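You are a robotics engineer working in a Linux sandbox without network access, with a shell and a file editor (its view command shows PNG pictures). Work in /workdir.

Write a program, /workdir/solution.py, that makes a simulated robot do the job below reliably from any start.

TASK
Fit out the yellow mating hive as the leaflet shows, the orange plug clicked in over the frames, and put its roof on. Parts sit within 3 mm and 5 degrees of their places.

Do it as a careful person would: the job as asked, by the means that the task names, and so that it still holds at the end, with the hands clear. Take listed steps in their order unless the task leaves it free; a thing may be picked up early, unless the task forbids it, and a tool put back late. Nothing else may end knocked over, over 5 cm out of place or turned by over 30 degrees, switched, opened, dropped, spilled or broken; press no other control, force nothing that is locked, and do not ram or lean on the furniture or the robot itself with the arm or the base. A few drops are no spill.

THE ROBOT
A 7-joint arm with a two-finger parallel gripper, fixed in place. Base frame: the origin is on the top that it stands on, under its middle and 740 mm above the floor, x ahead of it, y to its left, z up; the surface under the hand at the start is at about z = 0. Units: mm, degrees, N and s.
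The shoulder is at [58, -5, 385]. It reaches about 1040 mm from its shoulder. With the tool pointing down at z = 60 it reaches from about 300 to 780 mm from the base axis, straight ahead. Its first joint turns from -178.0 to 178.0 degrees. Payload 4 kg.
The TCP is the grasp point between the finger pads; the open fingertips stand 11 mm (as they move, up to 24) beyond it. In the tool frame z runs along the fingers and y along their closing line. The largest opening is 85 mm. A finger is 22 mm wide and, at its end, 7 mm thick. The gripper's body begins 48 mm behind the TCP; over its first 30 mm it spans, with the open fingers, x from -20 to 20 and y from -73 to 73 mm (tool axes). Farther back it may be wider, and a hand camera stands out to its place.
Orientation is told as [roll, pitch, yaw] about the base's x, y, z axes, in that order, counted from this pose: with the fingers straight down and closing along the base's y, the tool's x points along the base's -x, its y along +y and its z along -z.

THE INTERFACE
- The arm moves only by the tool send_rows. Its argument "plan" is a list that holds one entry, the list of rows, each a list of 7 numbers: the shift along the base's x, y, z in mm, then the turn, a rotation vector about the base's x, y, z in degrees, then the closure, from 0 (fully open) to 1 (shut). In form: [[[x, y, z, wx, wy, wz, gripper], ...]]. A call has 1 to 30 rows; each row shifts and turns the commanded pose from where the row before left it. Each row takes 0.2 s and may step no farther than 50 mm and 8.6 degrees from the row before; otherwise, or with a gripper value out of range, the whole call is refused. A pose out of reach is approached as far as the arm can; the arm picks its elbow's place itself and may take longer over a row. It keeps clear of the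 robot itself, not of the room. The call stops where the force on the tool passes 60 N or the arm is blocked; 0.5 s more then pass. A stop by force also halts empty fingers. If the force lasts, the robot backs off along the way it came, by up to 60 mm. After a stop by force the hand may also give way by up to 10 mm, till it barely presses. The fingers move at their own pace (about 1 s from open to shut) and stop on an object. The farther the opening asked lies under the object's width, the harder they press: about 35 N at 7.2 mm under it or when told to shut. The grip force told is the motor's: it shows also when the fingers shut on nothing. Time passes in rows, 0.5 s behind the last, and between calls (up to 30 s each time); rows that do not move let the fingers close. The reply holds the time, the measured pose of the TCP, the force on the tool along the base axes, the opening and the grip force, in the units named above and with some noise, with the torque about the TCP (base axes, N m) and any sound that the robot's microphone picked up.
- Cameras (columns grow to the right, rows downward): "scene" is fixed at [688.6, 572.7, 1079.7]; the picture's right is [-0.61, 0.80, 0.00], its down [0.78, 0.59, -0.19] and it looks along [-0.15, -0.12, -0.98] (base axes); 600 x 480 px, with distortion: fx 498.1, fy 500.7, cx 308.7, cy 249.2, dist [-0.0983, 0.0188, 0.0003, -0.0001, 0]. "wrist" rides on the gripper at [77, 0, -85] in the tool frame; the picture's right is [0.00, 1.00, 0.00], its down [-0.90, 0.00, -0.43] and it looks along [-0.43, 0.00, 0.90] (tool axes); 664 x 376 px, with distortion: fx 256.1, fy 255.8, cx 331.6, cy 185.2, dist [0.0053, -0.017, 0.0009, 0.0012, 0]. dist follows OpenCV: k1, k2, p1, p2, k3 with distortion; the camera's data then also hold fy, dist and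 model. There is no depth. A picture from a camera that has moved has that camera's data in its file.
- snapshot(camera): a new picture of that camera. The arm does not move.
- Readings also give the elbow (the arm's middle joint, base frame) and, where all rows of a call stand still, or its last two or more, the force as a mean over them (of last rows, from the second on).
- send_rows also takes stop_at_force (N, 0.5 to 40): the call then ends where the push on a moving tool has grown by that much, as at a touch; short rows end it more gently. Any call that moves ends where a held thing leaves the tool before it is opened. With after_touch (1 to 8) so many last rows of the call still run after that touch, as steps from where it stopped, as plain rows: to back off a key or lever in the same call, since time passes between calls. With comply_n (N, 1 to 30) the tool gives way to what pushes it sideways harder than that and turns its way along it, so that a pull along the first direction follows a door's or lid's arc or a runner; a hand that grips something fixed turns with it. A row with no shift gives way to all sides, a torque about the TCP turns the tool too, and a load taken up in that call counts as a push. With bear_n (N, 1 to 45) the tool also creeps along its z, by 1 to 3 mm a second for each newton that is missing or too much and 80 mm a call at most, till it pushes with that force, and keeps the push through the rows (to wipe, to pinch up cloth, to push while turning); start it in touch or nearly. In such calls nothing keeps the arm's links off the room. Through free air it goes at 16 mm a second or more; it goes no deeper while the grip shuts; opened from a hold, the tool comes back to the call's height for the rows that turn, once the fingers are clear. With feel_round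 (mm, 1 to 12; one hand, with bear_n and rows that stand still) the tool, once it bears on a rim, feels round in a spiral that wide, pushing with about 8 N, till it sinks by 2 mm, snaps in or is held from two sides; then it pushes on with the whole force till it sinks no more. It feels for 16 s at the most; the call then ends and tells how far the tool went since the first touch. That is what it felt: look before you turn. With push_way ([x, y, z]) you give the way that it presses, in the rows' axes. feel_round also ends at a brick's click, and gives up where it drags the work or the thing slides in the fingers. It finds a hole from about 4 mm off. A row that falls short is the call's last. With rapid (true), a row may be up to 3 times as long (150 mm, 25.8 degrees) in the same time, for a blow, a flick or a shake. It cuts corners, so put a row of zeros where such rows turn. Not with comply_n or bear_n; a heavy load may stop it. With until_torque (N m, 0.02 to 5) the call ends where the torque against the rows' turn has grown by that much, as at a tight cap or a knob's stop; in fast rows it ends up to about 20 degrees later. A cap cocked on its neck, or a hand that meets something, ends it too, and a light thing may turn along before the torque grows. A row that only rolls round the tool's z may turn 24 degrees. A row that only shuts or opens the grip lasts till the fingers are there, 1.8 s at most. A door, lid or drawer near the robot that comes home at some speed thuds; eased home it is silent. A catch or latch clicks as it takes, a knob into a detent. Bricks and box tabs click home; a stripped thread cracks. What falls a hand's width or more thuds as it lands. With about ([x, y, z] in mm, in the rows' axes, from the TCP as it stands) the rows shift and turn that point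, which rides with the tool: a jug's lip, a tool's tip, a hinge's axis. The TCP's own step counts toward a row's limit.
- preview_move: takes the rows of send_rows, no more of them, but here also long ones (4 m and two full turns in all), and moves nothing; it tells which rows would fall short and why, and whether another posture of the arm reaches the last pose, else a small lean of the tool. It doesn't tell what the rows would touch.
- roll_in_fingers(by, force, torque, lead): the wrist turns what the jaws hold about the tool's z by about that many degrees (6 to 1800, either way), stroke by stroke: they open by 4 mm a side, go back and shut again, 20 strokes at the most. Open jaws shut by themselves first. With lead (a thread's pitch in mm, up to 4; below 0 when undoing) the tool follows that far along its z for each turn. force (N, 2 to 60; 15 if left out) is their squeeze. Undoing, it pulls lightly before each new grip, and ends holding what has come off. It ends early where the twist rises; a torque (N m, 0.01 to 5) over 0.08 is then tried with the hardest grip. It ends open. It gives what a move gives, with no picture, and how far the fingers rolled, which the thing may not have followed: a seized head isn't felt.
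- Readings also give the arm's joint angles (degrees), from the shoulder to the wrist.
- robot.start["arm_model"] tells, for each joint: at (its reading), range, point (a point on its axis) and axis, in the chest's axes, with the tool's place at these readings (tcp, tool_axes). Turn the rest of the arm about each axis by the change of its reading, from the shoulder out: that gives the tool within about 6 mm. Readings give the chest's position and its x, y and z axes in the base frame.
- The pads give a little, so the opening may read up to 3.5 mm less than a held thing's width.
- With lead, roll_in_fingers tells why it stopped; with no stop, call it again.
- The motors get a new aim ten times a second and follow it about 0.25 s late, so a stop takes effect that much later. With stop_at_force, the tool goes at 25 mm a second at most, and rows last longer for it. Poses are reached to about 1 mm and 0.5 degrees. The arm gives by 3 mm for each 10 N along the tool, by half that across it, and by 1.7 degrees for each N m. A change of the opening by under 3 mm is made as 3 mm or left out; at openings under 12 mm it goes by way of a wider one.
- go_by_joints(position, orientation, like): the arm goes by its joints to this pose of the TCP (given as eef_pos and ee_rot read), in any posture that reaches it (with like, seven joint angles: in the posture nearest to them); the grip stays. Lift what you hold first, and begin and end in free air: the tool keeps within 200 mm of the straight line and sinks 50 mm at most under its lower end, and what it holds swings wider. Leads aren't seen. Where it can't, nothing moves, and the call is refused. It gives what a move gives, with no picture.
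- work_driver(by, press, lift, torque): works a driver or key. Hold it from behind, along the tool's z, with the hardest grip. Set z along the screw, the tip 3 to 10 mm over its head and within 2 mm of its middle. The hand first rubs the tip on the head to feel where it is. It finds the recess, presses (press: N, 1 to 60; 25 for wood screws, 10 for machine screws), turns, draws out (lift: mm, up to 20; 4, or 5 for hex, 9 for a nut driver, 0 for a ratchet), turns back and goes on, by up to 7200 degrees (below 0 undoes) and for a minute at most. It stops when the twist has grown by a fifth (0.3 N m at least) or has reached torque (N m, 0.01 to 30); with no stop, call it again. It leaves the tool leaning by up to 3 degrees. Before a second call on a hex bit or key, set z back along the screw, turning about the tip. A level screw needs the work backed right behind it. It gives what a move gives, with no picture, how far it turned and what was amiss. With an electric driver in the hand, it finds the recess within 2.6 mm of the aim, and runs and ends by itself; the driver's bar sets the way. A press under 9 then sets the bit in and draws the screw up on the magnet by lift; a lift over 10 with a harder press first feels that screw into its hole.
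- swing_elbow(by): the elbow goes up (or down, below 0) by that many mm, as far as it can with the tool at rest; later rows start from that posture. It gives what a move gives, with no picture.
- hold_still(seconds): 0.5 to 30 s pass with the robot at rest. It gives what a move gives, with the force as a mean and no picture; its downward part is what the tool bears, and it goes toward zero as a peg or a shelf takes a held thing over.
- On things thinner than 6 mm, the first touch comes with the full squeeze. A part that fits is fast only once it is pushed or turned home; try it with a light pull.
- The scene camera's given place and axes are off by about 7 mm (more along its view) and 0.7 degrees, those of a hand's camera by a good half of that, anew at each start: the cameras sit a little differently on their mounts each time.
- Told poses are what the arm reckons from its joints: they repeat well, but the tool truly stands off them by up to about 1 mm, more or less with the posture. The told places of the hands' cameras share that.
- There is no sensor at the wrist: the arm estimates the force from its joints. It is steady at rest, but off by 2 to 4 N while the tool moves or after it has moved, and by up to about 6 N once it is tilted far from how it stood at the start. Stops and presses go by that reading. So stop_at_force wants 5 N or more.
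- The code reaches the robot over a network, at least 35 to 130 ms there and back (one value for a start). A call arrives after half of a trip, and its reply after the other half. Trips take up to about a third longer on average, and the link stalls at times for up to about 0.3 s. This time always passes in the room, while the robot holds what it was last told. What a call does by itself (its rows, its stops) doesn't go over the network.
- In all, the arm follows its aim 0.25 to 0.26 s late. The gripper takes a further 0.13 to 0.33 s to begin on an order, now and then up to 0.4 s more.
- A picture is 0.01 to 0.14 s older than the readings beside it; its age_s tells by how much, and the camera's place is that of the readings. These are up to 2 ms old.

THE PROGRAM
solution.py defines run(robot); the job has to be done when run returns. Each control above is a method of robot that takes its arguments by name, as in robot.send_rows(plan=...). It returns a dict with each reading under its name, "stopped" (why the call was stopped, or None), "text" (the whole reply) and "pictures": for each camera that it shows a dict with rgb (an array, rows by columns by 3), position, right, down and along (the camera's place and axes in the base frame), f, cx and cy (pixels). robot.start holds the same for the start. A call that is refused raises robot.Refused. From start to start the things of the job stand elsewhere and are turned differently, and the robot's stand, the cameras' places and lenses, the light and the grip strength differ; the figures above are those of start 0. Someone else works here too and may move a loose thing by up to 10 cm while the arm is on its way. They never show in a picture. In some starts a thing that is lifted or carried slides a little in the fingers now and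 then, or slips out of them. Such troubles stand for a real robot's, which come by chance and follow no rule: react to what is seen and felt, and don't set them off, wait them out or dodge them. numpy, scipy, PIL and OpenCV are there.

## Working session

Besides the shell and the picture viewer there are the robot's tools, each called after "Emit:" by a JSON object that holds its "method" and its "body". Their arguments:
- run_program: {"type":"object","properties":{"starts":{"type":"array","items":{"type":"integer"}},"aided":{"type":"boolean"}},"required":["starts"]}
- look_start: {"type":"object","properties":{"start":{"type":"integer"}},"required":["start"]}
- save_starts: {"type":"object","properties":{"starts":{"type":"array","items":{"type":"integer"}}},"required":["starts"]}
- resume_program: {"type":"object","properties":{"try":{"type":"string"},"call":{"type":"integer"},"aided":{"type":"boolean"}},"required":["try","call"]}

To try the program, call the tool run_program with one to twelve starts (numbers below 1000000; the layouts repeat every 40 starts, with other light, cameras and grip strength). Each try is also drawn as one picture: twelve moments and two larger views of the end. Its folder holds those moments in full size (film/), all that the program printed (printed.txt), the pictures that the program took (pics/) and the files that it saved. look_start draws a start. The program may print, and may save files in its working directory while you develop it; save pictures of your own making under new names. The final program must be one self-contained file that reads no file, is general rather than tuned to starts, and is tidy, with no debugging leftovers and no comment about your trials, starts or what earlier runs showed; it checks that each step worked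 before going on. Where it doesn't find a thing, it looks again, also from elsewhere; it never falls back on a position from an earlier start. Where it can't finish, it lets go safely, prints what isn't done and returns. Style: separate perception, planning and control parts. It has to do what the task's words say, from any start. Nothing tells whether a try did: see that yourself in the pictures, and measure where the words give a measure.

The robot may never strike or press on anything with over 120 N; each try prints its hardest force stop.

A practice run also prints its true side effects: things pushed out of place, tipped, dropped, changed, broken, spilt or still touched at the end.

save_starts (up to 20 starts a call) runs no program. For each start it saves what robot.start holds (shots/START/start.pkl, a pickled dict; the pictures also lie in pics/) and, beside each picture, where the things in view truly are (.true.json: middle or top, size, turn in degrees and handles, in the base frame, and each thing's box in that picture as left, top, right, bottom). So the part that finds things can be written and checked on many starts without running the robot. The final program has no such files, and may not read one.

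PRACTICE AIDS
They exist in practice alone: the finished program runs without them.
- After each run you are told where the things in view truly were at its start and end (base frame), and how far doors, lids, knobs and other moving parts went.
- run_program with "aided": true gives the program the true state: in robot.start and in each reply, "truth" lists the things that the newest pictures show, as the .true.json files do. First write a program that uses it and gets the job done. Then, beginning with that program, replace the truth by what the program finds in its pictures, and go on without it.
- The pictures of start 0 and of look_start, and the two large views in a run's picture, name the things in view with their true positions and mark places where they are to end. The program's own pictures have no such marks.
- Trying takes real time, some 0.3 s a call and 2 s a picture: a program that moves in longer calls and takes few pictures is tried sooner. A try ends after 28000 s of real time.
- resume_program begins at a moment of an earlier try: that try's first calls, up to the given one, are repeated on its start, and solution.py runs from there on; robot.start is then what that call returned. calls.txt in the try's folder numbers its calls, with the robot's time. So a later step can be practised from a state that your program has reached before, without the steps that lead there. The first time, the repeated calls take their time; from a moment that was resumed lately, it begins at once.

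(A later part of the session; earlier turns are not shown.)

```bash
cd /workdir/dev; cat p4_kit.py
```

```text
# How far a pose may be off, along and about the axes.
FLAT = (12, 12, 0.05, 0.02, 0.02, 8)
ON_TABLE = (12, 12, 0.6, 0.2, 0.2, 8)  # as the arm's own errors make it seem
IN_SLOT = (2, 3, 2, 2, 2, 2)
IN_RACK = (0.2, 3, 1, 0.5, 2, 1)
SEATED = (1.2, 1.2, 0.3, 0.3, 0.3, 1)
IN_HAND = (0.5, 0.7, 1.5, 0.4, 3, 0.4)
SLIPPED = (3, 0.7, 3, 0.5, 4, 0.5)
COCKED = (3, 1.5, 3, 4, 4, 2)
MISJUDGED = (8, 8, 6, 0.7, 0.7, 3)  # by a camera that is not calibrated
ADRIFT = (8, 8, 8, 8, 8, 8)
WORKSPACE = 1150

# A fitted pose, the share of its border that the pictures bear out, and how many points of that border show.
Fit = collections.namedtuple("Fit", "share count pose")
NO_FIT = Fit(0.0, 0, None)


def table_doubt(view):
    return ON_TABLE if view.tool is not None and view.camera.calibrated else FLAT


def best_of(fits):
    return max(fits, key=lambda found: found.share * found.count ** 0.25, default=NO_FIT)


def settle_on_table(view, shape, pose, others):
    unknown = Unknown(shape, pose, shift(*carry(pose, shape.centre)), table_doubt(view), others)
    fit([view], [unknown], (5, 4, 3, 2, 1.5))
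    share, count = agreement(view, shape, unknown.pose, others)
    framed = view.shows(view.project(carry(unknown.pose, shape.skin(20)))).mean()
    return Fit(share * min(1.0, 0.5 + framed), count, unknown.pose)


def spots(view, marks, radius, height, others, near):
    """Places on the table over which the picture shows a patch of these materials, the likeliest first."""
    centre, span = (np.zeros(2), WORKSPACE) if near is None else near
    cell = np.clip(radius / 12, 3, 8)
    steps = np.arange(-span - radius, span + radius, cell)
    x, y = np.meshgrid(centre[0] + steps, centre[1] + steps)
    points = np.stack([x, y, 0 * x + height], -1)
    uv, rays = view.project(points), points - view.pose[:3, 3]
    cover = np.max([lookup(view.likeness(mark), uv) for mark in marks], 0)
    cover *= view.shows(uv, 0) & (unit(rays) @ view.pose[:3, 2] > 0.45)
    marked = cover > 0.1
    cover[marked] *= np.isinf(view.cast(others, unit(rays[marked]))[0])
    core, wide = (cv2.GaussianBlur(cover, (0, 0), size * radius / cell) for size in (0.45, 1.0))
    patch = core - 0.9 * wide
    peak = (patch == cv2.dilate(patch, np.ones((7, 7)))) & (patch > 0.03)
    peak &= np.hypot(x - centre[0], y - centre[1]) < span
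    return points[peak][np.argsort(-patch[peak])]


def bar_handles(width):
    """A hanging part is taken across its top bar, or by a lug when it lies flat."""
    return [Handle((0, 0, -5), "x", width, (0, -25, 25))] + [
        Handle((0, y, -5), "z", 10, (0, -6, 6), range(0, 360, 10)) for y in (-61, 61)]


def edge_handles(width, edge, side, foot):
    """A hanging part may also be taken across any of its edges, or by the lip of its top bar."""
    points = [(0, y, z) for y in (-side, side) for z in (-35, -60, foot)] + [(0, 0, foot)]
    return [Handle(point, "x", edge, tilts=ALL_ROUND) for point in points] + [
        Handle((0, y, -5), "x", width, tilts=ALL_ROUND) for y in (-61, -45, 45, 61)] + [
        Handle((x, y, -5), "z", 10, tilts=(90, 270)) for x in (-4.3, 4.3) for y in (-36, -18, 0, 18, 36)]


class Kit:
    """Where the things are, as far as the pictures have shown."""

    def __init__(self):
        self.bench = None
        self.hand = Thing("hand", finger_shape(85))
        self.leaflet = Thing("leaflet", LEAFLET, [PAPER], [LEAFLET_LEAN])
        self.hive = Thing("hive", HIVE, [YELLOW, LINER], handles=[
            Handle((0, y, RIM - 2.5), "y", 5, (-90, -45, 0, 45, 90), (0,)) for y in (-71.5, 71.5)] + [
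            Handle((x, 0, RIM - 2.5), "x", 4.6, (-40, 0, 40), (0,)) for x in (-118.7, 118.7)])
        self.rack = Thing("rack", RACK, [PINE, COMB, BROWN])
        self.rest = Thing("plug rest", REST, [BROWN], period=0)
        self.gate = Thing("gate", GATE, [RED], [turn(x=75.56), turn(x=-90), turn(x=180)], handles=[
            Handle((0, -1.5, 76), "x", 50, tilts=range(-60, 61, 5)),
            Handle((0, -1.5, 55), "x", 50, tilts=range(-110, 111, 10)),
            Handle((0, -1.5, 15), "x", 50, tilts=range(40, 321, 10)),
            Handle((0, -12, 72), "x", 26, tilts=range(-90, 91, 10)),
            Handle((0, -1.5, 40), "z", 80, tilts=range(0, 360, 20))], spares=[
            Handle((0, -13, 70), "x", 26, tilts=range(95, 266, 5))] + [
            Handle((0, -1.5, z), "x", 50, tilts=range(95, 266, 5)) for z in (35, 55)])
        self.feeder = Thing("feeder", FEEDER, [BLUE], [turn(), turn(y=90), turn(x=90)], 180, [
            Handle((0, 0, 83), "y", 12), Handle((0, 0, 70), "x", 50, (-35, 35), range(-110, 111, 10))], [
            Handle((0, y, z), "x", 50, tilts=ALL_ROUND) for y in (-44, 0, 44) for z in (12, 45, 78)] + [
            Handle((x, y, 84), "x", 3, tilts=range(-45, 46, 15)) for x in (-23.5, 23.5) for y in (-30, 30)] + [
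            Handle((0, y, 84), "y", width, (0, -6, 6), range(-60, 61, 15))
            for y, width in ((-54.5, 3), (0, 12), (54.5, 3))])
        self.excluder = Thing("excluder", EXCLUDER, [WHITE], [turn(y=88.64), turn(x=83.25)], 180,
                              bar_handles(8), edge_handles(8, 4, 53.5, -91))
        self.frames = [Thing(f"frame {number}", FRAME, [PINE, COMB], [turn(y=88.5), turn(x=80.3), turn()], 180,
                             bar_handles(14), edge_handles(14, 10, 51, -83)) for number in (1, 2, 3, 4)]
        twists = (0, -12, 12, -24, 24)
        self.board = Thing("crown board", BOARD, [PLY], handles=[
            Handle((0, 0, 17), "x", 12, (0, -22, 22), twists=twists), Handle((0, 0, 17), "y", 76)], spares=[
            Handle((x, y, 3), "z", 6, tilts=ALL_ROUND) for x in (-104, 0, 104) for y in (-57, 0, 57) if x or y])
        self.plug = Thing("plug", PLUG, [ORANGE], [turn(y=90), turn(y=62.6), turn(y=180)], 0, [
            Handle((0, 0, z), "y", 27.5, tilts=range(-180, 180, 5)) for z in (12, 16)], [
            Handle((0, 0, 9), "x", 27.5, tilts=ALL_ROUND)])
        self.roof = Thing("roof", ROOF, [BROWN], period=180, handles=[
            Handle((0, 0, 53), "y", 18, (0, -18, 18, -34, 34), twists=twists)])
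        self.parts = self.frames + [self.excluder, self.gate, self.feeder, self.board, self.plug, self.roof]
        for thing, place in zip(self.parts, RACK_FRAMES + [RACK_EXCLUDER]):
            thing.carrier, thing.local, thing.seat = self.rack, place, place
        self.things = [self.hive, self.feeder, self.board, self.rack, self.roof, self.leaflet, self.gate, self.plug,
                       self.rest, self.excluder] + self.frames

    def bodies(self, *without):
        """Shape and pose of all known things but these and what they carry."""
        return [(thing.shape, thing.pose) for thing in self.things
                if thing.known and not any(thing is other or thing.rides(other) for other in without)]

    def obstacles(self, *without):
        """The bodies, the robot's stand, and the wall, which runs behind the robot and the leaflet."""
        fixed = [(STAND, np.eye(4)), (POLE, np.eye(4))]
        if self.leaflet.known:
            foot, top = carry(self.leaflet.pose, [(0, 0, 0), (0, 0, 307)])
            mirrored = np.cross(top, foot)[2] < 0
            fixed.append((WALL, turn(z=heading(top)) @ (shift(z=1500) @ turn(x=180) if mirrored else turn())))
        return self.bodies(*without) + fixed

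    def loose(self):
        return [thing for thing in self.things if thing.carrier is None]

    def lost(self):
        return [thing for thing in self.parts if not thing.known and thing.last is not None]

    def standing(self):
        """The things that are known to rest on the table."""
        return [thing for thing in self.loose() if thing.known and thing.levelled(thing.pose) is not None]

    def mark_bench(self):
        """Note the stretch of the bench that the things stand on: it is sure to bear a part."""
        feet = np.vstack([carry(pose, shape.skin(20)) for shape, pose in self.bodies()] + [[(60, 0, 0)]])
        self.bench = cv2.convexHull(feet[feet[:, 2] < 12, :2].astype(np.float32))

    def inland(self, site):
        """How far a place lies inside that stretch."""
        return cv2.pointPolygonTest(self.bench, (float(site[0]), float(site[1])), True)

    def over_hive(self, thing):
        """Whether a thing lies in the hive or on it."""
        if not thing.known:
            return False
        points = carry(inverse(self.hive.pose) @ thing.pose, thing.shape.skin(12))
        return bool(np.all(np.abs(points[:, :2]) < (116, 69), axis=1).any())

    def laden(self, thing):
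        """The shape of a thing together with what it carries."""
        load = [box for other in self.things if other.carrier is thing for box in other.shape.boxes_at(other.local)]
        return Shape(thing.shape.boxes + load, thing.shape.rods) if load else thing.shape

    def plausible(self, thing, pose):
        """Whether a thing can rest in this pose: borne under its middle, and not deep inside anything."""
        points = carry(pose, thing.shape.skin(5))
        gaps = np.min([points[:, 2]] + [shape.distance(carry(inverse(other), points))
                                        for shape, other in self.obstacles(thing)], 0)
        borne = gaps < 3.5
        for other in set(self.lost()) - {thing}:  # it may still be near its last place
            borne |= other.shape.distance(carry(inverse(other.last), points)) < 30
        contacts, middle = points[borne, :2].astype(np.float32), carry(pose, [thing.shape.centre])
        if self.leaflet.known and UNDER_LEAFLET.distance(carry(inverse(upright(self.leaflet.pose)), middle)) < 0:
            return False
        return gaps.min() > -3 and len(contacts) > 0 \
            and cv2.pointPolygonTest(cv2.convexHull(contacts), middle[0, :2].tolist(), True) > -9

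    # ---- fitting near a given pose

    def unknown(self, thing, sigma, pose):
        pivot = shift(*carry(pose, thing.shape.centre))
        if thing.carrier is self.hand:
            pivot = self.hand.pose @ shift(z=15) @ turn(y=heading(self.hand.pose[2, [2, 0]]))
        elif thing.carrier is self.rack:
            pivot = pose @ shift(z=8 - thing.seat[2, 3])
        elif thing.carrier is not None:
            pivot[:3, :3] = thing.carrier.pose[:3, :3]
        others = [(other.shape, other.pose) for other in self.things if other.known and other is not thing]
        if self.excluder.rides(self.hive) and (thing is self.hive or thing.rides(self.hive)):
            others.append((SHADOW, self.hive.pose))
        return Unknown(thing.shape, pose, pivot, sigma, others)

    def refit(self, views, thing, sigma, pose):
        fits = []
        for reaches in ((4, 3, 2, 1.5) if views[0].tool is None else (6, 4, 3, 2, 1.5), (2, 1.5, 1.5)):
            unknown = self.unknown(thing, sigma, pose)
            fit(views, [unknown], reaches)
            shares, counts = np.array([agreement(view, thing.shape, unknown.pose, unknown.others + view.robot)
                                       for view in views]).T
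            fits.append(Fit(shares @ counts / max(counts.sum(), 1), counts.sum(), unknown.pose))
            if fits[0].share > 0.7:
                break
        return max(fits, key=lambda found: found.share)

    def remeasure(self, views, thing):
        """The fit of a part that does not lie on the table; it is taken to be in its seat if that looks as good."""
        if thing.carrier is self.rack:
            slot, foot = self.rack.pose @ thing.seat, (0, 0, 8 - thing.seat[2, 3])
            fits = [self.refit(views, thing, IN_RACK, slot)]
            for lean in (-6, 6, -12, 12, -18, 18, -24, 24) if fits[0].share < 0.7 else ():
                fits.append(self.refit(views, thing, IN_RACK, slot @ turned_about(np.eye(4), foot, y=lean)))
            return max(fits, key=lambda found: (found.share + 0.15 * (found is fits[0])) * found.count ** 0.5)
        found = self.refit(views, thing, IN_SLOT, thing.pose)
        if thing.seat is None:
            return found
        seated = self.refit(views, thing, SEATED, thing.carrier.pose @ thing.seat)
        return found if seated.share < 0.75 and found.share > max(seated.share + 0.07, 0.6) else seated

    def way_up(self, views, thing, pose):
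        """The feeder has the same border when turned over: it lies as before, unless its inner edges deny that."""
        if thing is not self.feeder:
            return pose
        kept, turned = pose, pose @ turned_about(np.eye(4), FEEDER.centre, x=180)
        if pose[:3, 2] @ (thing.pose if thing.known else thing.last)[:3, 2] < 0:
            kept, turned = turned, kept
        gain = sum(sign * creasing(view, FEEDER, pose, self.bodies(thing) + view.robot)
                   for view in views if view.tool is not None for sign, pose in ((1, turned), (-1, kept)))
        return turned if gain > 15 else kept

    def orient_rack(self, view):
        """A full rack looks much the same when turned end for end: turn it if the picture speaks for that."""
        rack, bodies, gains = self.rack, self.bodies(self.rack), []
        shape = self.laden(rack)
        fitted = settle_on_table(view, shape, rack.pose, bodies + view.robot).pose
        for pose in (fitted, fitted @ turn(z=180)):
            share, count = agreement(view, shape, pose, bodies + view.robot)
            overlap = clearance(carry(pose, shape.skin(6)), bodies, 0.0, table=False) < -4
            gains.append((share - 0.4) * count - 15 * overlap)
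        if gains[1] > gains[0] + 8:
            rack.pose, rack.sure = fitted @ turn(z=180), False

    def sight_hive(self, view):
        """The fit of the hive in the picture of a camera that is not calibrated yet."""
        hive, others = self.hive, self.bodies(self.hive) + view.robot
        poses = [raised(hive.pose, height) @ turn(z=yaw) for height in (-10, -5, 0, 5, 10) for yaw in (-2, 0, 2)]
        guesses = search(view, HIVE, poses, others, 28, 2.0)
        found = best_of(self.refit([view], hive, MISJUDGED, guess) for _, guess in guesses[:3])
        if found.share < 0.7:
            moved = self.find(view, hive, (hive.centre[:2], 150), hive.pose)
            found = best_of([found, self.refit([view], hive, MISJUDGED, moved.pose)]) if moved.share else found
        return found

    def landing_board(self, view, pose):
        """How much speaks for the landing board of a hive in this pose, or against it."""
        points = carry(pose, HIVE.skin(4)[HIVE.skin(4)[:, 1] < -76])
        rays, uv = points - view.pose[:3, 3], view.project(points)
        depth = view.cast([(HIVE, pose)] + self.bodies(self.hive) + view.robot, unit(rays))[0]
        seen = view.shows(uv) & (depth > np.linalg.norm(rays, axis=1) - 1)
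        return (lookup(view.likeness(LINER), uv[None])[0] - 0.3)[seen].sum()

    def calibrate(self, views, sightings):
        """Fit the cameras' errors to pictures in which the hive seems to stand so; whether they all agree then."""
        ahead, reverse = (sum(self.landing_board(view, pose @ turn(z=yaw)) for view, pose in zip(views, sightings))
                          for yaw in (0, 180))
        sightings = [pose @ turn(z=180 * (reverse > ahead)) for pose in sightings]
        unknown = self.unknown(self.hive, FLAT, upright(sightings[-1]))
        reconcile(views, sightings, unknown)
        fit(views, [unknown], (3, 2, 1.5, 1.5), calibrate=True)
        for view in views:
            view.camera.calibrated = True
        for thing in self.loose():
            if thing.known:
                thing.pose = unknown.pose @ (turn() if thing is self.hive else inverse(sightings[0]) @ thing.pose)
        shares = [agreement(view, HIVE, unknown.pose, unknown.others + view.robot)[0] for view in views]
        self.hive.sure = bool(min(shares) > 0.55)
        return self.hive.sure

    def learn(self, view, but=()):
        Chart(view, self.bodies()).learn(but)

    def track(self, view, thing):
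        """Bring a thing's pose up to date. True if seen, False if it has gone, None if the picture does not tell."""
        level, close = thing.levelled(thing.pose) if thing.carrier is None else None, view.tool is not None
        if level is not None:
            found = self.refit([view], thing, table_doubt(view), level)
        else:
            found = self.remeasure([view], thing) if close else NO_FIT
        if found.count < 25:
            return None
        if level is not None and close and thing is self.plug:  # only a close picture tells which way it lies
            found = best_of([found, self.find(view, thing, (thing.centre[:2], 150))])
        elif level is not None and found.share < 0.6:
            other = self.find(view, thing, (thing.centre[:2], 150), level)
            if other.share > max(found.share + 0.1, 0.55) and other.count > 0.6 * found.count:
                found = other
        if found.share < 0.45:
            thing.sure &= found.share > 0.3
            return None if found.share > 0.3 else False
        if thing is self.hive and thing.sure and found.count < 150 and within(found.pose, thing.pose, 6, 3):
            return True  # a glimpse confirms a pose, but is too little to improve on it
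        if close or not np.less(thing.offset(found.pose, thing.pose), (7, 15)).all():
            thing.pose, thing.sure = self.way_up([view], thing, found.pose), close
        return True

    def gauge(self, view, part):
        """Measure how a part sits in the fingers, where it may have sunk or turned; whether it shows there."""
        tool, others = self.hand.pose, self.bodies(part) + view.robot
        down, pads = -unit(tool[2, :3] * (1, 0, 1)), (0, 0, 15)

        def trials(sigma, drops, turns):
            poses = [tool @ raised(turned_about(part.local, pads, **angles), drop, down)
                     for drop in drops for angles in turns]
            guesses = search(view, part.shape, poses, others, 4, 2.0, tool[:3, [0, 2]].T)
            moved = (self.refit([view], part, sigma, guess) for _, guess in guesses[:8])
            return [found for found in moved if novelty(view, part.shape, found.pose, fits[0].pose, others) > 0.08]

        def merit(found):
            move = inverse(tool) @ found.pose @ inverse(part.local)
            slide = carry(move, pads) - pads
            oddness = np.linalg.norm(slide - 0.7 * max(slide @ down, 0) * down) + 0.3 * np.linalg.norm(rotvec(move))
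            left_over = uncovered(view, part.shape, found.pose, RED) if part is self.gate else 0
            return found.share + 0.09 * (found is fits[0]) - oddness / 80 - 3 / (found.count + 1) - left_over / 1500

        fits = [self.refit([view], part, IN_HAND, part.pose)]
        fits += trials(SLIPPED, (0, 6, 12), [{"y": angle} for angle in range(-16, 17, 4)])
        if max(fits, key=merit).share < 0.78:
            fits += trials(SLIPPED, (0, 6, 12, 18, 24), [{"y": angle} for angle in range(-60, 61, 5)])
            fits += trials(COCKED, (0,), [{"x": angle} for angle in range(-20, 21, 4)])
        found = max(fits, key=merit)
        if found.share >= 0.35:
            part.pose = found.pose
        return found.share >= 0.35

    # ---- searching

    def find(self, view, thing, near=None, like=None):
        """The best fit of a thing on the table, `near` (place, radius) or anywhere, turned `like` a pose or anyhow."""
        shape, others = self.laden(thing), self.bodies(thing) + view.robot
        marked = np.isin(shape.material, thing.marks)
        low, high = shape.low[marked].min(0), shape.high[marked].max(0)
        middle, radius = (low + high) / 2, np.linalg.norm(np.sort(high - low)[1:]) / 2
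        step = np.clip(800 / shape.radius, 4, 20)
        if like is None:
            fits, turns = [], [turn(z=yaw) @ rest for rest in thing.rests
                               for yaw in np.arange(0, max(thing.period, 1) if abs(rest[2, 2]) > 0.99 else 360, step)]
        else:
            fits = [settle_on_table(view, shape, like, others)]
            turns = [turn(z=yaw) @ like for yaw in step * np.arange(-(50 // step), 50 // step + 1)]
        turns = [shift(*-carry(pose, middle)[:2]) @ pose for pose in turns]
        for spot in spots(view, thing.marks, radius, carry(turns[0], middle)[2], others, near)[:14]:
            gap, tried = np.clip(0.06 * shape.radius * view.scale(spot), 1.3, 2.5), []
            for _, pose in search(view, shape, shift(*spot[:2]) @ np.array(turns), others, 0.5 * radius + 5, gap):
                if len(tried) < 4 and all(thing.offset(pose, other)[1] > 25 for other in tried):
                    tried.append(pose)
                    fits.append(settle_on_table(view, shape, pose, others))
                    if 0.3 < fits[-1].share < 0.8:
                        fits += [settle_on_table(view, shape, slid, others)
                                 for _, slid in search(view, shape, [fits[-1].pose], others, 18, 1.3)]
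            if best_of(fits).share > 0.65:
                break
        return best_of(fits)

    def spot(self, view, thing, near=None):
        """Search the table for a thing, by default all round the hive; whether it was found."""
        if near is None and self.hive.known and thing is not self.hive:
            near = self.hive.centre[:2], 520 if thing is self.leaflet else 700
        found = self.find(view, thing, near)
        enough = 0.62 if thing in (self.leaflet, self.rest) else 0.5  # the others get a closer look before use
        seen = found.share > enough and (self.bench is None or self.inland(found.pose[:2, 3]) > -150)
        if seen:
            thing.pose, thing.sure = found.pose, False
        return seen

    def update(self, view):
        """Look for all things on the table in a picture of the whole bench."""
        for thing in self.loose():
            if self.track(view, thing) is False if thing.known else thing.last is None:
                thing.sure = False
                self.spot(view, thing)
        if self.rack.known and self.excluder.carrier is self.rack:
            self.orient_rack(view)
        self.learn(view)

    def quest(self, views, thing, centre, span):
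        odds, bodies = views[0].camera.odds(), self.bodies(thing)
        return Quest([Chart(view, bodies).weigh(odds) for view in views], thing.shape, bodies, centre, span)

    def seek(self, views, thing, centre):
        """The fit of the best pose, whatever it is, in which close pictures show a part near a place."""
        quest, tried, results = self.quest(views, thing, centre, 260), [], [(0.0, NO_FIT)]

        def examine(pose, sigma=ADRIFT):
            found = self.refit(views, thing, sigma, pose)
            colours = quest.rate(found.pose[None] @ shift(*thing.shape.centre))[0]
            framed = sum(view.shows(view.project(carry(found.pose, thing.shape.centre)), 10) for view in views)
            if found.count > 60 and framed > 1 and (colours > 0 or found.share > 0.8) \
                    and self.plausible(thing, found.pose):
                results.append(((found.share + 0.5 * colours) * found.count ** 0.25, found))
                results.sort(key=lambda result: -result[0])

        for hint in thing.hints:
            examine(hint, IN_SLOT)
        for view in views[-3:]:
            if (lying := self.find(view, thing, (centre, 260))).share > 0.6:
                examine(lying.pose, ON_TABLE)
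        for pose in quest.best(thing.hints):
            if len(tried) < 12 and not any(np.less(thing.offset(pose, other), (12, 15)).all() for other in tried):
                tried.append(pose)
                examine(pose)
        for step in quest.random.normal(0, 3, (12, 6)):
            if 0.3 < results[0][1].share < 0.75:
                examine(nudged(results[0][1].pose @ shift(*thing.shape.centre), step) @ shift(*-thing.shape.centre))
        return results[0][1]

    def confirm(self, views, thing, enough):
        """Measure a part again; False if the pictures show its place, and too little of it there."""
        found = self.remeasure(views, thing)
        if found.count > 60 and found.share >= enough:
            thing.pose = found.pose
        return found.count <= 60 or found.share >= enough

    def rediscover(self, views, centre, shaken):
        """Give a place to that lost part which close pictures show best; whether there is one."""
        finds = {shape: self.seek(views, thing, centre) for shape, thing in {t.shape: t for t in self.lost()}.items()}
        shape = max(finds, key=lambda shape: finds[shape].share, default=None)
        if shape is None or finds[shape].share < 0.58:
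            return False
        pose = finds[shape].pose
        thing = min((thing for thing in self.lost() if thing.shape is shape),
                    key=lambda thing: min(thing.offset(thing.last, pose)[0], 25) + (thing in shaken))
        pose = self.way_up(views, thing, pose)
        level = thing.levelled(pose)
        thing.pose, thing.sure = pose if level is None else level, True
        return True

    def recover(self, views, centre):
        """Check the parts round a place, and search for all that are lost; those found may have hidden others."""
        shut = self.plug.rides(self.hive)  # under the board and the plug, nothing can shift
        shaken = [thing for thing in self.parts if thing.known and thing.levelled(thing.pose) is None
                  and np.linalg.norm(thing.centre[:2] - centre) < 260
                  and thing.carrier is not self.board and not (shut and thing.rides(self.hive))]
        for _ in range(2):
            shaken = [thing for thing in shaken if not self.confirm(views, thing, 0.6)]
        states, found = {thing: dict(vars(thing)) for thing in shaken}, True
        for thing in shaken:
            thing.lose()
        while found:
            found = self.rediscover(views, centre, shaken)
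            for thing in shaken:
                if not thing.known:
                    vars(thing).update(states[thing])
                    if not self.confirm(views, thing, 0.6 if found else 0.4):
                        thing.lose()
```

```bash
cd /workdir/dev; cat lg.sh; ls ../runs | grep '^051'; tail -n 25 ../runs/051_start217/calls.txt | cut -c1-260; tail -n 12 ../runs/051_start217/printed.txt | cut -c1-220
```

```text
#!/bin/bash
# lg.sh run from to : condensed log between two call numbers
f=$(ls -d /workdir/runs/$(printf %03d ${1%.*})_start${1#*.})/log.txt
awk -v a=$2 -v b=$3 '{s=substr($0,2,4)+0} s>=a && s<=b' $f | grep -v -E "track.*True sh 0\.[7-9].*moved [0-2]\.[0-9] [0-1]\.[0-9]" | sed -E 's/ +/ /g; s/\[ /[/g; s/\.0? / /g' | cut -c1-${4:-170}
051_start212
051_start213
051_start214
051_start215
051_start217
051_start218
051_start219
051_start220
417 648.3 s send_rows
418 648.6 s snapshot
419 649.8 s send_rows
420 650.0 s snapshot
421 653.1 s send_rows
422 658.0 s send_rows
423 658.9 s send_rows
424 659.0 s snapshot
425 660.7 s send_rows
426 661.6 s send_rows
427 662.4 s send_rows
428 664.7 s send_rows
429 665.5 s send_rows
430 666.4 s send_rows
431 667.4 s send_rows
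432 669.3 s send_rows
433 671.8 s send_rows
434 674.1 s send_rows
435 678.8 s send_rows
436 679.7 s send_rows
437 680.7 s send_rows
438 682.0 s send_rows
439 684.2 s send_rows
440 685.1 s send_rows
441 687.0 s send_rows
[ 18   32s]  > shunt gate
[ 56  124s] TROUBLE it slipped out of the fingers
[ 59  126s]  > hunt gate
[210  334s] TROUBLE it slipped out of the fingers
[213  335s]  > hunt frame 1
[347  534s]  > shunt frame 4
[439  684s] PRACTICE DROP crown board in hive [ -0.9  50.7 150.2] width 0.0
[439  684s] TROUBLE practice drop
Stopped: it slipped out of the fingers. Not done: crown board, plug, roof.
[441  687s] END cpu 127 shots 73
```

```bash
cd /workdir/dev; cat p5_planning.py
```

```text
# =============================================================================
# Planning: the arm's kinematics, clearances, routes and grips
# =============================================================================

class Kinematics:
    """The arm as a chain of turning joints, stored for the upright posture in which all joints read zero."""

    def __init__(self, model, chest):
        self.low, self.high = np.array(model["range"], float).T
        self.points, self.axes = np.array(model["point"]) + chest, unit(np.array(model["axis"], float))
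        self.tool = shift(*(np.array(model["tcp"]) + chest))
        self.tool[:3, :3] = Rotation.from_matrix(np.transpose(model["tool_axes"])).as_matrix()
        self.tool, self.points, self.axes = (a[0] for a in self.forward(-np.array([model["at"]])))
        self.shoulder = np.r_[self.points[0, :2], self.points[1, 2]]
        self.upper, self.fore, self.hand = np.diff([*self.points[[1, 3, 5], 2], self.tool[2, 3]])
        self.reach = self.upper + self.fore - 7

    def forward(self, postures):
        """Tool poses, and the points and axes of the joints, for an array of postures."""
        angle = np.radians(postures)[:, :, None, None]
        frame, points, axes = np.tile(np.eye(4), (len(postures), 1, 1)), [], []
        for i, (point, axis) in enumerate(zip(self.points, self.axes)):
            points.append(frame[:, :3, :3] @ point + frame[:, :3, 3])
            axes.append(frame[:, :3, :3] @ axis)
            cross = np.cross(np.eye(3), axis)
            joint = np.eye(3) + np.sin(angle[:, i]) * cross + (1 - np.cos(angle[:, i])) * cross @ cross
            frame[:, :3, :3] = frame[:, :3, :3] @ joint
            frame[:, :3, 3] = points[-1] - frame[:, :3, :3] @ point
        return frame @ self.tool, np.stack(points, 1), np.stack(axes, 1)

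    def approach(self, postures, pose, rounds):
        """The postures after least joint motion towards a tool pose, and whether they got there."""
        for _ in range(rounds):
            tool, points, axes = self.forward(postures)
            jacobian = np.concatenate([np.cross(axes, tool[:, None, :3, 3] - points) / 300, axes], 2)
            twist = np.cross(tool[:, :3, :3], pose[:3, :3], axisa=1, axisb=0).sum(1) / 2
            error = np.hstack([(pose[:3, 3] - tool[:, :3, 3]) / 300, twist])[..., None]
            step = jacobian @ np.linalg.solve(jacobian.transpose(0, 2, 1) @ jacobian + 1e-4 * np.eye(6), error)
            postures = postures + np.degrees(step[..., 0])
        return postures, np.linalg.norm(error, axis=(1, 2)) < 0.01

    def wrist(self, pose):
        return pose[..., :3, 3] - self.hand * pose[..., :3, 2] - self.shoulder

    def slack(self, pose):
        """How far the wrist is inside the shell in which it works well."""
        wrist = self.wrist(pose)
        span = np.linalg.norm(wrist, axis=-1)
        return np.min([self.reach - span, span - 260, np.linalg.norm(wrist[..., :2], axis=-1) - 150], 0)

    def postures(self, pose):
        """Postures with the elbow more or less up that reach a tool pose."""
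        if self.slack(pose) < 0:
            return np.zeros((0, 7))
        wrist = self.wrist(pose)
        span, way = np.linalg.norm(wrist), unit(wrist)
        up, swing = unit(UP - way[2] * way), np.radians(np.arange(-60, 61, 15))[:, None]
        cosine = (self.upper ** 2 + span ** 2 - self.fore ** 2) / (2 * self.upper * span)
        upper = cosine * way + np.sqrt(1 - cosine ** 2) * (np.cos(swing) * up + np.sin(swing) * np.cross(way, up))
        fore = (wrist - self.upper * upper) / self.fore
        hinge = unit(np.cross(upper, fore))
        upper_axes, fore_axes = (np.stack([np.cross(hinge, link), hinge, link], 2) for link in (upper, fore))
        with warnings.catch_warnings():
            warnings.simplefilter("ignore")
            first = Rotation.from_matrix(upper_axes).as_euler("ZYZ", degrees=True) * (1, 1, -1)
            bend = fore_axes.transpose(0, 2, 1) @ pose[:3, :3] @ self.tool[:3, :3].T
            last = Rotation.from_matrix(bend).as_euler("ZYZ", degrees=True) * (-1, 1, -1)
        elbow = np.degrees(np.arccos(np.sum(upper * fore, 1)))[:, None]
        postures = np.vstack([np.hstack([first, elbow, c]) for c in (last, last * (1, -1, 1) + (180, 0, 180))])
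        postures, reached = self.approach(postures, pose, 4)
        postures = (postures + 180) % 360 - 180
        return postures[reached & (self.margin(postures) > 0)]

    def margin(self, postures):
        """Degrees to spare before a joint comes too near its limit."""
        return np.minimum(postures - self.low, self.high - postures).min(-1) - 5

    def follow(self, postures, poses):
        """How postures change along a path of tool poses, as (paths, sound); the arm moves its joints least."""
        paths, sound = [postures], np.ones(len(postures), bool)
        for pose in poses:
            postures, reached = self.approach(postures, pose, 3)
            allowed = np.minimum(self.margin(paths[0]) - 0.5, 0)
            sound &= reached & (self.margin(postures) > allowed) & (np.abs(postures - paths[-1]).max(1) < 25)
            paths.append(postures)
            if not sound.any():
                break
        return np.stack(paths, 1), sound

    def strain(self, paths):
        """A cost for paths of postures that come near limits or swing the elbow far aside."""
        return (np.maximum(25 - self.margin(paths), 0) ** 2 / 150 + (paths[..., 2] / 60) ** 2).max(-1)

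    def links(self, postures):
        """Points along the middle of the arm, from the upper arm to the hand."""
        tool, points, _ = self.forward(postures)
        knots = [(points[:, 1] + points[:, 3]) / 2, points[:, 3], points[:, 5], tool[:, :3, 3] - 190 * tool[:, :3, 2]]
        return np.vstack([a + (b - a) * part for a, b in zip(knots, knots[1:]) for part in np.linspace(0, 1, 7)])

    def bodies(self, posture):
        """The links as rods."""
        tool, points, _ = (a[0] for a in self.forward(np.array([posture])))
        knots, result = [points[1], points[3], points[5], tool[:3, 3] - 150 * tool[:3, 2]], []
        for a, b in zip(knots, knots[1:]):
            way = unit(b - a)
            pose = shift(*a) @ turn(*unit(np.cross(UP, way)) * np.degrees(np.arccos(way[2])))
            result.append((Shape(rods=[(0, 0, 52, -45, np.linalg.norm(b - a) + 20, ROBOT)]), pose))
        return result


def hand_clearance(tool, opening, bodies, enough=8.0):
    """The clearance of the hand; the palm, which is known less well, needs 4 mm more than the fingers."""
    fingers = clearance(carry(tool, finger_shape(round(opening)).skin(4)), bodies, enough)
    if fingers < 0:
        return fingers
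    return min(fingers, clearance(carry(tool, palm_shape(round(opening)).skin(12)), bodies, enough + 4) - 4)


# The middle of a load passes `bow` off the straight line, and has done its turning after this share of the way.
Course = collections.namedtuple("Course", "bow turned")
MILESTONES = np.linspace(0, 1, 17)


def parabola(start, end, bow):
    return start + np.outer(MILESTONES, end - start) + np.outer(4 * MILESTONES * (1 - MILESTONES), bow)


class Router:
    """Finds ways for the hand, and for what it holds, among the things."""

    def __init__(self, kinematics, bodies, opening, load=None):
        self.arm, self.bodies = kinematics, bodies
        parts = [finger_shape(round(opening)).skin(12), palm_shape(round(opening)).skin(25)]
        self.points = np.vstack(parts + ([] if load is None else [carry(load[1], load[0].skin(15))]))
        self.middle = None if load is None else carry(load[1], load[0].centre)

    def free(self, poses, enough=25.0):
        return min(clearance(carry(pose, self.points), self.bodies, enough) for pose in poses)

    def arm_room(self, path):
        """The clearance of the arm's links in these postures, beyond what they need."""
        return clearance(self.arm.links(path), [body for body in self.bodies if body[0] is not STAND], 70.0) - 62

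    def aloft(self, pose, level):
        """The pose raised till hand and load are above a level, and drawn back within easy reach."""
        lift = max(level - carry(pose, self.points)[:, 2].min(), 0)
        wrist = self.arm.wrist(raised(pose, lift))
        radius = np.hypot(*wrist[:2])
        limit = np.sqrt(max(min(self.arm.reach, np.linalg.norm(self.arm.wrist(pose)) + 25) ** 2 - wrist[2] ** 2, 9e4))
        return shift(*(wrist[:2] * (min(radius, limit) / radius - 1)), lift) @ pose

    @staticmethod
    def turning(a, b, extra_turn):
        """The turn from one pose to another, as an angle about the vertical and a lean that comes before it."""
        z, w = Rotation.from_matrix(b[:3, :3] @ a[:3, :3].T).as_quat()[2:]
        spin = (np.degrees(2 * np.arctan2(z, w)) + 180) % 360 - 180
        spin -= 360 * np.sign(spin) * extra_turn
        return spin, rotvec(turn(z=-spin) @ b @ inverse(a))

    def sweep(self, a, b, spin, lean):
        """Poses from a to b with the wrist circling the shoulder."""
        start, end = (np.array([np.hypot(*self.arm.wrist(pose)[:2]), heading(self.arm.wrist(pose)), pose[2, 3]])
                      for pose in (a, b))
        way = end - start
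        angle = np.hypot(spin, np.linalg.norm(lean))
        count = int(max((np.hypot(way[0], way[2]) + 10 * abs(way[1]) + 3 * np.linalg.norm(lean)) / 42, angle / 7.5)) + 1
        poses = [a]
        for part in np.arange(1, count + 1) / count:
            radius, bearing, height = start + way * part
            pose = turn(z=spin * part) @ turn(*lean * part) @ a
            pose[:3, 3] = self.arm.shoulder + carry(turn(z=bearing), (radius, 0, 0)) + self.arm.hand * pose[:3, 2]
            pose[2, 3] = height
            poses.append(pose)
        return through(poses, 47.0)

    def glide(self, a, b, spin, lean, course):
        """Poses from a to b with the load on a course."""
        points = parabola(carry(a, self.middle), carry(b, self.middle), course.bow)
        poses = [turn(z=spin * part) @ turn(*lean * part) @ a for part in np.minimum(MILESTONES / course.turned, 1)]
        return through([shift(*point - carry(pose, self.middle)) @ pose for point, pose in zip(points, poses)], 47.0)

    def ways(self, start, end, course):
        """Free ways between two poses, the shortest first; each is a list of legs."""
        ends = [self.free([start]), self.free([end])]
        for level, extra_turn in itertools.product((0, 137, 175, 230, 310), (0, 1)):
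            a, b = self.aloft(start, level), self.aloft(end, level)
            turning = self.turning(a, b, extra_turn)
            across = self.sweep(a, b, *turning) if course is None else self.glide(a, b, *turning, course)
            legs = [line(start, a), across, line(b, end)]
            if self.free(across) > (20 if apart(a, b)[0] > 100 else min(20, min(ends) - 2)) \
                    and all(self.free(leg) > min(15, room - 2) for leg, room in zip(legs[::2], ends)):
                yield legs

    def route(self, postures, start, end, onward=(), course=None):
        """The best (strain, legs, first posture) by which one of the postures gets to `end` and on from there."""
        options = []
        for legs in itertools.islice(self.ways(start, end, course), 6 if course is None else 3):
            poses = sum(legs, []) + through([end, *onward])
            paths, sound = self.arm.follow(postures, poses)
            for path in sorted(paths[sound], key=self.arm.strain)[:3]:
                if self.arm_room(path) > min(self.arm_room(path[:1]) - 3, 0):
                    options.append((self.arm.strain(path) + len(poses) / 40, legs, path[0]))
                    break
            if options and options[-1][0] < 2.5:
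                break
        return min(options, key=lambda option: option[0], default=None)

    def hub(self, pose):
        """A pose high over the bench, near the given one, at which the arm may change its posture."""
        pose = self.aloft(pose, 340)
        wrist = self.arm.wrist(pose)
        radius = np.hypot(*wrist[:2])
        return shift(*(wrist[:2] * (np.clip(radius, 400, 520) / radius - 1))) @ pose

    def plain(self, first, last):
        """Whether turning all joints evenly from one posture to another keeps the tool near its line, and free."""
        path = np.linspace(first, last, 20)
        poses = self.arm.forward(path)[0]
        points = poses[:, :3, 3]
        stray = cdist(points, np.linspace(points[0], points[-1], 20)).min(1).max()
        sinking = points[[0, -1], 2].min() - points[:, 2].min()
        return stray < 180 and sinking < 40 and self.arm.margin(last) > 0 \
            and self.arm_room(path) > min(self.arm_room(path[:1]) - 3, 0) \
            and self.free(poses) > min(self.free(poses[:1]) - 3, 20)

    def stations(self, first, last):
        """Postures after `first`, up to `last`, with plain turns of the joints between them; or None."""
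        for count, in_line in ((2, False), (3, True), (5, True), (4, False), (6, False)):
            postures = list(np.linspace(first, last, count))
            if in_line:
                poses = self.arm.forward(np.array(postures))[0]
                poses[:, :3, 3] = np.linspace(poses[0, :3, 3], poses[-1, :3, 3], count)
                postures = [self.arm.approach(posture[None], pose, 6)[0][0] for posture, pose in zip(postures, poses)]
            if all(map(self.plain, postures, postures[1:])):
                return postures[1:]
        return None

    def swings(self, posture, hubs, end, onward):
        """Changes of posture after which the arm gets to `end`, as (stations, route from the last of them)."""
        for hub in hubs:
            postures = [other for other in self.arm.postures(hub) if self.arm_room(other[None]) > 5]
            while postures and (route := self.route(np.array(postures), hub, end, onward)):
                stations = self.stations(posture, route[2])
                if stations:
                    yield stations, route
                postures = [other for other in postures if np.abs(other - route[2]).max() > 20]


class Grip:
    """A way to hold a thing: the tool's pose in the thing's frame, before and after the fingers close."""

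    PAD = np.stack(np.meshgrid(np.arange(-10, 11, 2.0), [0.0], -np.arange(1, 36, 2.0)), -1).reshape(-1, 3)

    def __init__(self, shape, tip, width, twist):
        self.width, self.twist, self.tool = width, twist, tip @ shift(z=-fingertip(width))
        touching = np.ones(len(self.PAD), bool)
        for side in (-1, 1):
            inner, outer = (carry(tip, self.PAD + (0, side * (width / 2 + offset), 0)) for offset in (-0.5, 1.0))
            touching &= (shape.distance(inner) < 0) & (shape.distance(outer) > 0)
        self.pinch = carry(tip, self.PAD[touching].mean(0) if touching.any() else np.zeros(3))
        self.cost, self.hold = np.inf, -self.PAD[touching, 2].min(initial=0)
        if touching.sum() > 3:  # small pads and a shallow hold are poor
< truncated lines 264-455 >
..., choices, gap):
        """Poses on the table, `gap` clear of all else, with grips of each choice in easy reach, and those grips."""
        start, centre, steps = thing.pose, thing.shape.centre, np.arange(-1000, 1001, 40)
        bodies, skin, margin = self.kit.obstacles(thing), thing.shape.skin(20), 0.5 * thing.shape.radius
        sites = [shift(*site) for site in thing.centre[:2] + np.array(list(itertools.product(steps, steps)))
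                 if self.kit.inland(site) > margin + 10
                 and clearance(np.array([[*site, 5], [*site, 50]]), bodies, margin, table=False) >= margin]
        options, tried = [], []
        for rest in rests:
            hands = list(itertools.takewhile(len, (choice.spread(rest) for choice in choices)))
            if len(hands) < len(choices):
                continue
            turns = [turn(z=yaw) @ shift(*-carry(rest, centre)[:2]) @ rest for yaw in range(0, 360, 20)]
            poses = (np.reshape(sites, (-1, 1, 4, 4)) @ np.array(turns)).reshape(-1, 4, 4)
            costs = np.linalg.norm((poses - start)[:, :3] @ np.r_[centre, 1], axis=1) / 500
            costs += np.linalg.norm(rotvec(poses @ inverse(start)), axis=1) / 300
            for hand in hands:
                eases = np.array([self.ease(poses @ grip.tool, HOVER) + cost for grip, cost in hand.items()])
                costs += np.minimum(np.sort(eases, axis=0)[:3], eases.min(0) + 3).mean(0)
            options += [(cost, pose, hands) for cost, pose in zip(costs, poses) if cost < np.inf]
        for _, pose, hands in sorted(options, key=lambda option: option[0]):
            if not any(within(pose, other, 50, 30) for other in tried) \
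                    and clearance(carry(pose, skin), bodies, gap, table=False) >= gap:
                tried.append(pose)
                yield pose, [list(hand) for hand in hands]

    def stage(self, fitting, handles, hold):
        """A plan that lays a part down on the table where it can be taken to its seat, or None."""
        thing, places, plans = fitting.thing, self.seats(fitting, hold)[0], []
        choices = [self.takers(thing, handles, hold), self.givers(fitting, hold)]
        for pose, (takers, givers) in itertools.islice(self.lodgings(thing, thing.attitudes, choices, 20), 150):
            second = self.plan(thing, pose, places, givers)
            first = second and self.plan(thing, thing.pose, [Place(pose)], takers)
            if first:
                plans.append(first._replace(cost=first.cost + second.cost))
            if len(plans) >= 5:
                break
        return min(plans, key=lambda plan: plan.cost, default=None)

    def choose(self, fitting, handles):
        """A plan that takes a part to its seat, or else by one of the handles to the table, or None.

        A part may slide some way in the fingers, so two moves with a deep hold are better than a shallow one.
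        """
        thing = fitting.thing
        for hold in (7, 0):
            if plan := self.plan(thing, thing.pose, *self.seats(fitting, hold)) or self.stage(fitting, handles, hold):
                return plan
        return None

    @staticmethod
    def seats(fitting, hold):
        """The places at which a part may be let go, and the grips in which the camera sees it go in."""
        places = [place._replace(pose=fitting.base.pose @ place.pose, local=place.pose) for place in fitting.places]
        return places, [grip for grip in grips_of(fitting.thing, fitting.thing.handles, hold)
                        if fitting.sight((grip.tool @ WRIST_MOUNT)[:3, 3])]

    def ready_rests(self, fitting):
        """The ways of resting on the table from which a part can be taken straight to its seat."""
        givers = self.givers(fitting)
        return [rest for rest in fitting.thing.attitudes if givers.spread(rest)]

    def clear_away(self, thing, ready):
        """A plan that lays a thing down in the open, as few turns from one of the ready rests as may be; or None."""
        start, bodies = thing.pose, self.kit.obstacles(thing)
        takers = self.takers(thing, thing.handles + thing.spares)
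        tiers = [(ready, [takers])]
        for _ in range(2):
            turners = Choice([grip for grip in takers.grips if any(map(grip.suits, tiers[-1][0]))], start, lambda _: 0)
            tiers.append(([rest for rest in thing.attitudes if turners.spread(rest)], [takers, turners]))
        as_it_is = raised(start, -carry(start, thing.shape.skin(6))[:, 2].min())
        tiers += [(thing.attitudes, [takers]), ([as_it_is], [takers])]
        for (rests, choices), gap in itertools.product(tiers, (70, 45, 25)):
            for pose, (grips, *onward) in itertools.islice(self.lodgings(thing, rests, choices, gap), 40):
                if not within(pose, start, 60, 40) and all(self.handy(thing, pose, hand, bodies) for hand in onward):
                    if plan := self.plan(thing, start, [Place(pose)], grips):
                        return plan
        return None

    def handy(self, thing, pose, grips, bodies):
        """Whether a thing can be picked up from a pose on the table with one of the grips."""
        pose = thing.squared(pose)
        return any(self.ease(pose @ grip.before, HOVER) < np.inf
                   and self.taking(thing, pose, grip, bodies, [(0.0, UP)]).cost < np.inf for grip in grips)

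    def slides(self, thing, skin, bodies):
        """Free moves of some of a thing's skin that bring it more into the open and within reach, the best first."""
        kit, start, options = self.kit, thing.pose, []
        outline = skin * (1, 1, 0) + (skin[:, 2].min() + 20) * UP
        grips = Choice(grips_of(thing, thing.handles), start, lambda _: 0).spread(start)

        def plight(move):
            radius, inland = np.hypot(*(thing.centre + move)[:2]), kit.inland(thing.centre + move)
            cost = 0.3 * max(radius - 450, 0) + 0.3 * max(90 - inland, 0) + 3 * max(30 - inland, 0)
            cost += 0.08 * np.linalg.norm(move) - clearance(outline + move, bodies, 70.0, table=False)
            return cost - 50 * self.handy(thing, shift(*move) @ start, grips, bodies)

        axes = [heading(other.pose[:2, 0]) + 90 * side for other in (kit.hive, kit.rack) if other.known
                for side in range(4)]
        for bearing in axes + list(range(0, 360, 15)):
            moves = [carry(turn(z=bearing), (length, 0, 0)) for length in range(10, 301, 10)]
            moves = list(itertools.takewhile(lambda move: clearance(skin + move + 3 * UP, bodies, 0.0) > -1.5, moves))
            options += sorted(((plight(move), move) for move in moves[2::2]), key=lambda option: option[0])[:1]
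        now = plight(0 * UP)
        return [move for cost, move in sorted(options, key=lambda option: option[0]) if cost < now - 4]

    @staticmethod
    def contacts(thing, way):
        """Places for the fingertips, as (point, bearing): behind a thing to push it, or bearing on it to draw it."""
        skin, centre, side = carry(thing.pose, thing.shape.skin(4)), thing.centre, np.cross(UP, way)
        for aside, rise in itertools.product((0, -15, 15), (1.5, 10, 25, 50)):
            level = skin[:, 2].min() + rise
            ahead = skin[(np.abs((skin - centre) @ side - aside) < 9) & (skin[:, 2] > level + 2)]
            if len(ahead) and level < centre[2] + 10:
                back = ((ahead - centre) @ way).min() - 20
                yield np.r_[(centre + back * way + aside * side)[:2], level], False
        for lead in (20, 0, 35):
            above = centre + lead * way + 200 * UP
            depth = thing.shape.cast(carry(inverse(thing.pose), above), -thing.pose[None, 2, :3])[0][0]
            if depth < np.inf:
                yield above - depth * UP, True
        yield skin[skin[:, 2] > skin[:, 2].max() - 3].mean(0), True

    def rake(self, thing, pose):
        """A stroke of the shut fingertips that moves a thing towards the open, or None."""
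        bodies, everything = self.kit.obstacles(thing), self.kit.obstacles()
        longest = 70 if thing.levelled(thing.pose) is None else 130
        skin = carry(thing.pose, thing.shape.skin(8))
        top = skin[skin[:, 2] > skin[:, 2].max() - 15]
        for move in self.slides(thing, skin, bodies)[:16] + self.slides(thing, top, bodies)[:8]:
            for (point, bearing), limit in itertools.product(self.contacts(thing, unit(move)), (longest, 35)):
                stroke = unit(move) * (min(np.linalg.norm(move), limit) + 10 * (not bearing))
                for start in self.pokes(point, pose, everything, 5 * bearing)[:12]:
                    end = shift(*stroke) @ start
                    steps = through([raised(start, HOVER), start, end, raised(end, HOVER)], 15)
                    if not self.setbacks(start) and all(
                            hand_clearance(raised(step, 5 * bearing), 0, bodies) > 1 and self.arm.slack(step) > 0
                            for step in steps) and len(self.following(steps, Router(self.arm, everything, 0))):
                        return Stroke(start, end, bearing)
        return None

    def drag(self, thing, goal):
        """A plan that slides a thing over the table to a pose, or None."""
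        bodies, skin, plans = self.kit.obstacles(thing), thing.shape.skin(12), []
        now, *gaps = (clearance(carry(pose, skin), bodies, 10.0, table=False)
                      for pose in [thing.pose] + between(thing.pose, goal, 4))
        if min(gaps) < min(now, 6) or gaps[-1] < 6 or self.kit.inland(goal[:2, 3]) < 60:
            return None
        for grip in grips_of(thing, thing.handles):
            pick, put = thing.pose @ grip.tool, goal @ grip.tool
            cost = self.ease(pick, HOVER) + self.ease(put, HOVER) + grip.cost + np.linalg.norm(grip.lever) / 100
            if cost < min((plan.cost for plan in plans), default=np.inf) and hand_clearance(put, 20, bodies) > 5:
                others = [body for body in self.kit.obstacles() if body[0] is not thing.shape]
                room = self.room(pick, grip.width, (5,), others, (thing.shape, thing.pose))
                plans.append(Plan(cost + room.cost, grip, thing.pose, Place(goal), room, room, [put]))
        return min((plan for plan in plans if plan.cost < np.inf), key=lambda plan: plan.cost, default=None)

    def shunt(self, fitting, home, sequel):
        """A plan that slides the hive to a pose near `home` in which `sequel` finds a move for a part, or None."""
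        hive, start, goals, options = self.kit.hive, self.kit.hive.pose, [], []
        seat = inverse(start) @ fitting.base.pose @ fitting.seat
        for distance, bearing, yaw in itertools.product((20, 38), range(0, 360, 45), (0, -12, 12, -23, 23)):
            goal = turned_about(home, carry(home, HIVE.centre), z=yaw)
            goal[:3, 3] += carry(turn(z=bearing), (distance, 0, 0))
            far = np.linalg.norm(((goal @ seat)[:3, 3] - self.arm.shoulder)[:2])
            goals.append((apart(goal, start) @ np.array([0.01, 0.02]) + max(far - 600, 0) / 25, goal))
        for cost, goal in sorted(goals, key=lambda option: option[0]):
            drag = self.drag(hive, goal)
            hive.pose = goal
            plan = drag and sequel()
            hive.pose = start
            if plan:
                options.append(drag._replace(cost=cost + plan.cost))
            if len(options) >= 5:
                break
        return min(options, key=lambda plan: plan.cost, default=None)

    def peril(self, thing, site, bodies):
        """A cost for carrying a thing over a place: other things, the bench's edge and the limit of reach are near."""
        room = clearance(np.array([[*site, 5], [*site, 50], [*site, 100]]), bodies, thing.shape.radius, table=False)
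        return 1.3 - max(room, 0) / thing.shape.radius + np.clip(4 - self.kit.inland(site) / 25, 0, 8) \
            + max(np.hypot(*site) - 620, 0) / 80

    def courses(self, thing, goal):
        """Safe courses for a held thing. It passes over the hive only to go in, and is turned to fit before that."""
        start, end, bodies = thing.centre, carry(goal, thing.shape.centre), self.kit.obstacles(thing)
        way, options = (end - start) * (1, 1, 0), []
        if np.linalg.norm(way) < 60:
            return []
        for along, aside in itertools.product((0, -0.2, 0.2), (0, -50, 50, -100, 100, -160, 160, -230, 230)):
            bow = along * way + aside * np.cross(UP, unit(way))
            points = parabola(start, end, bow)
            overhang = (np.abs(carry(inverse(self.kit.hive.pose), points)[:, :2]) - (105, 58)).max(1)
            perils = [self.peril(thing, point[:2], bodies) + 4 * (over < 10 < overhang[-1])
                      for point, over in zip(points, overhang)]
            cost = np.linalg.norm(np.gradient(points[:, :2], axis=0), axis=1) @ perils
            turned = MILESTONES[np.argmax(overhang < 30)] if overhang[-1] < 0 < overhang[0] else 1
            options += [(cost, Course(bow, max(turned, 0.1)))] + [(1.5 * cost, Course(bow, 1))] * int(turned < 1)
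        return [course for _, course in sorted(options, key=lambda option: option[0])]

    def vantages(self, target, distance, pose, earlier=()):
        """Tool poses from which the wrist camera sees a point anew; those near the given pose come first."""
        bodies, options, gaze = self.kit.obstacles(self.kit.hand), [], unit(np.array([-0.25, 0, 1]))
        for yaw, tilt in itertools.product(range(0, 360, 20), (-15, 0, 15, 30, 45)):
            tool = turn(z=yaw) @ turn(y=tilt) @ TOOL_DOWN
            sight = tool[:3, :3] @ gaze
            tool[:3, 3] = target - distance * sight - tool[:3, :3] @ WRIST_MOUNT[:3, 3]
            if self.arm.slack(tool) > 5:
                beam = target - np.linspace(0.3, 1, 20)[:, None] * distance * sight
                cost = apart(tool, pose)[1] / 150 + 3 * (1 + sight[2]) + 20 / self.arm.slack(tool)
                cost += sum(2 * (apart(tool, other)[1] < 55) + 2 * (other[:3, :3] @ gaze @ sight > 0.92)
                            for other in earlier)
                options.append((cost + 2 * (clearance(beam, bodies, 25.0) < 20), tool))
        options.sort(key=lambda option: option[0])
        return [tool for _, tool in options if hand_clearance(tool, 85, bodies, 30.0) >= 25]

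    def pokes(self, point, pose, bodies, spare):
        """Tool poses, the easiest first, that have the shut fingertips at a point and are free `spare` mm higher."""
        options = []
        for yaw, tilt in itertools.product(range(0, 360, 20), range(-40, 41, 10)):
            edge = shift(-11 * np.sign(tilt), 0, -fingertip(0))
            tool = shift(*point) @ turn(z=yaw) @ TOOL_DOWN @ turn(y=-tilt) @ edge
            cost = self.ease(tool, 40) + abs(tilt) / 20 + apart(tool, pose)[1] / 200
            if cost < np.inf and hand_clearance(raised(tool, spare), 0, bodies) > 1 + 0.4 * spare:
                options.append((cost, tool))
        return [tool for _, tool in sorted(options, key=lambda option: option[0])]
```

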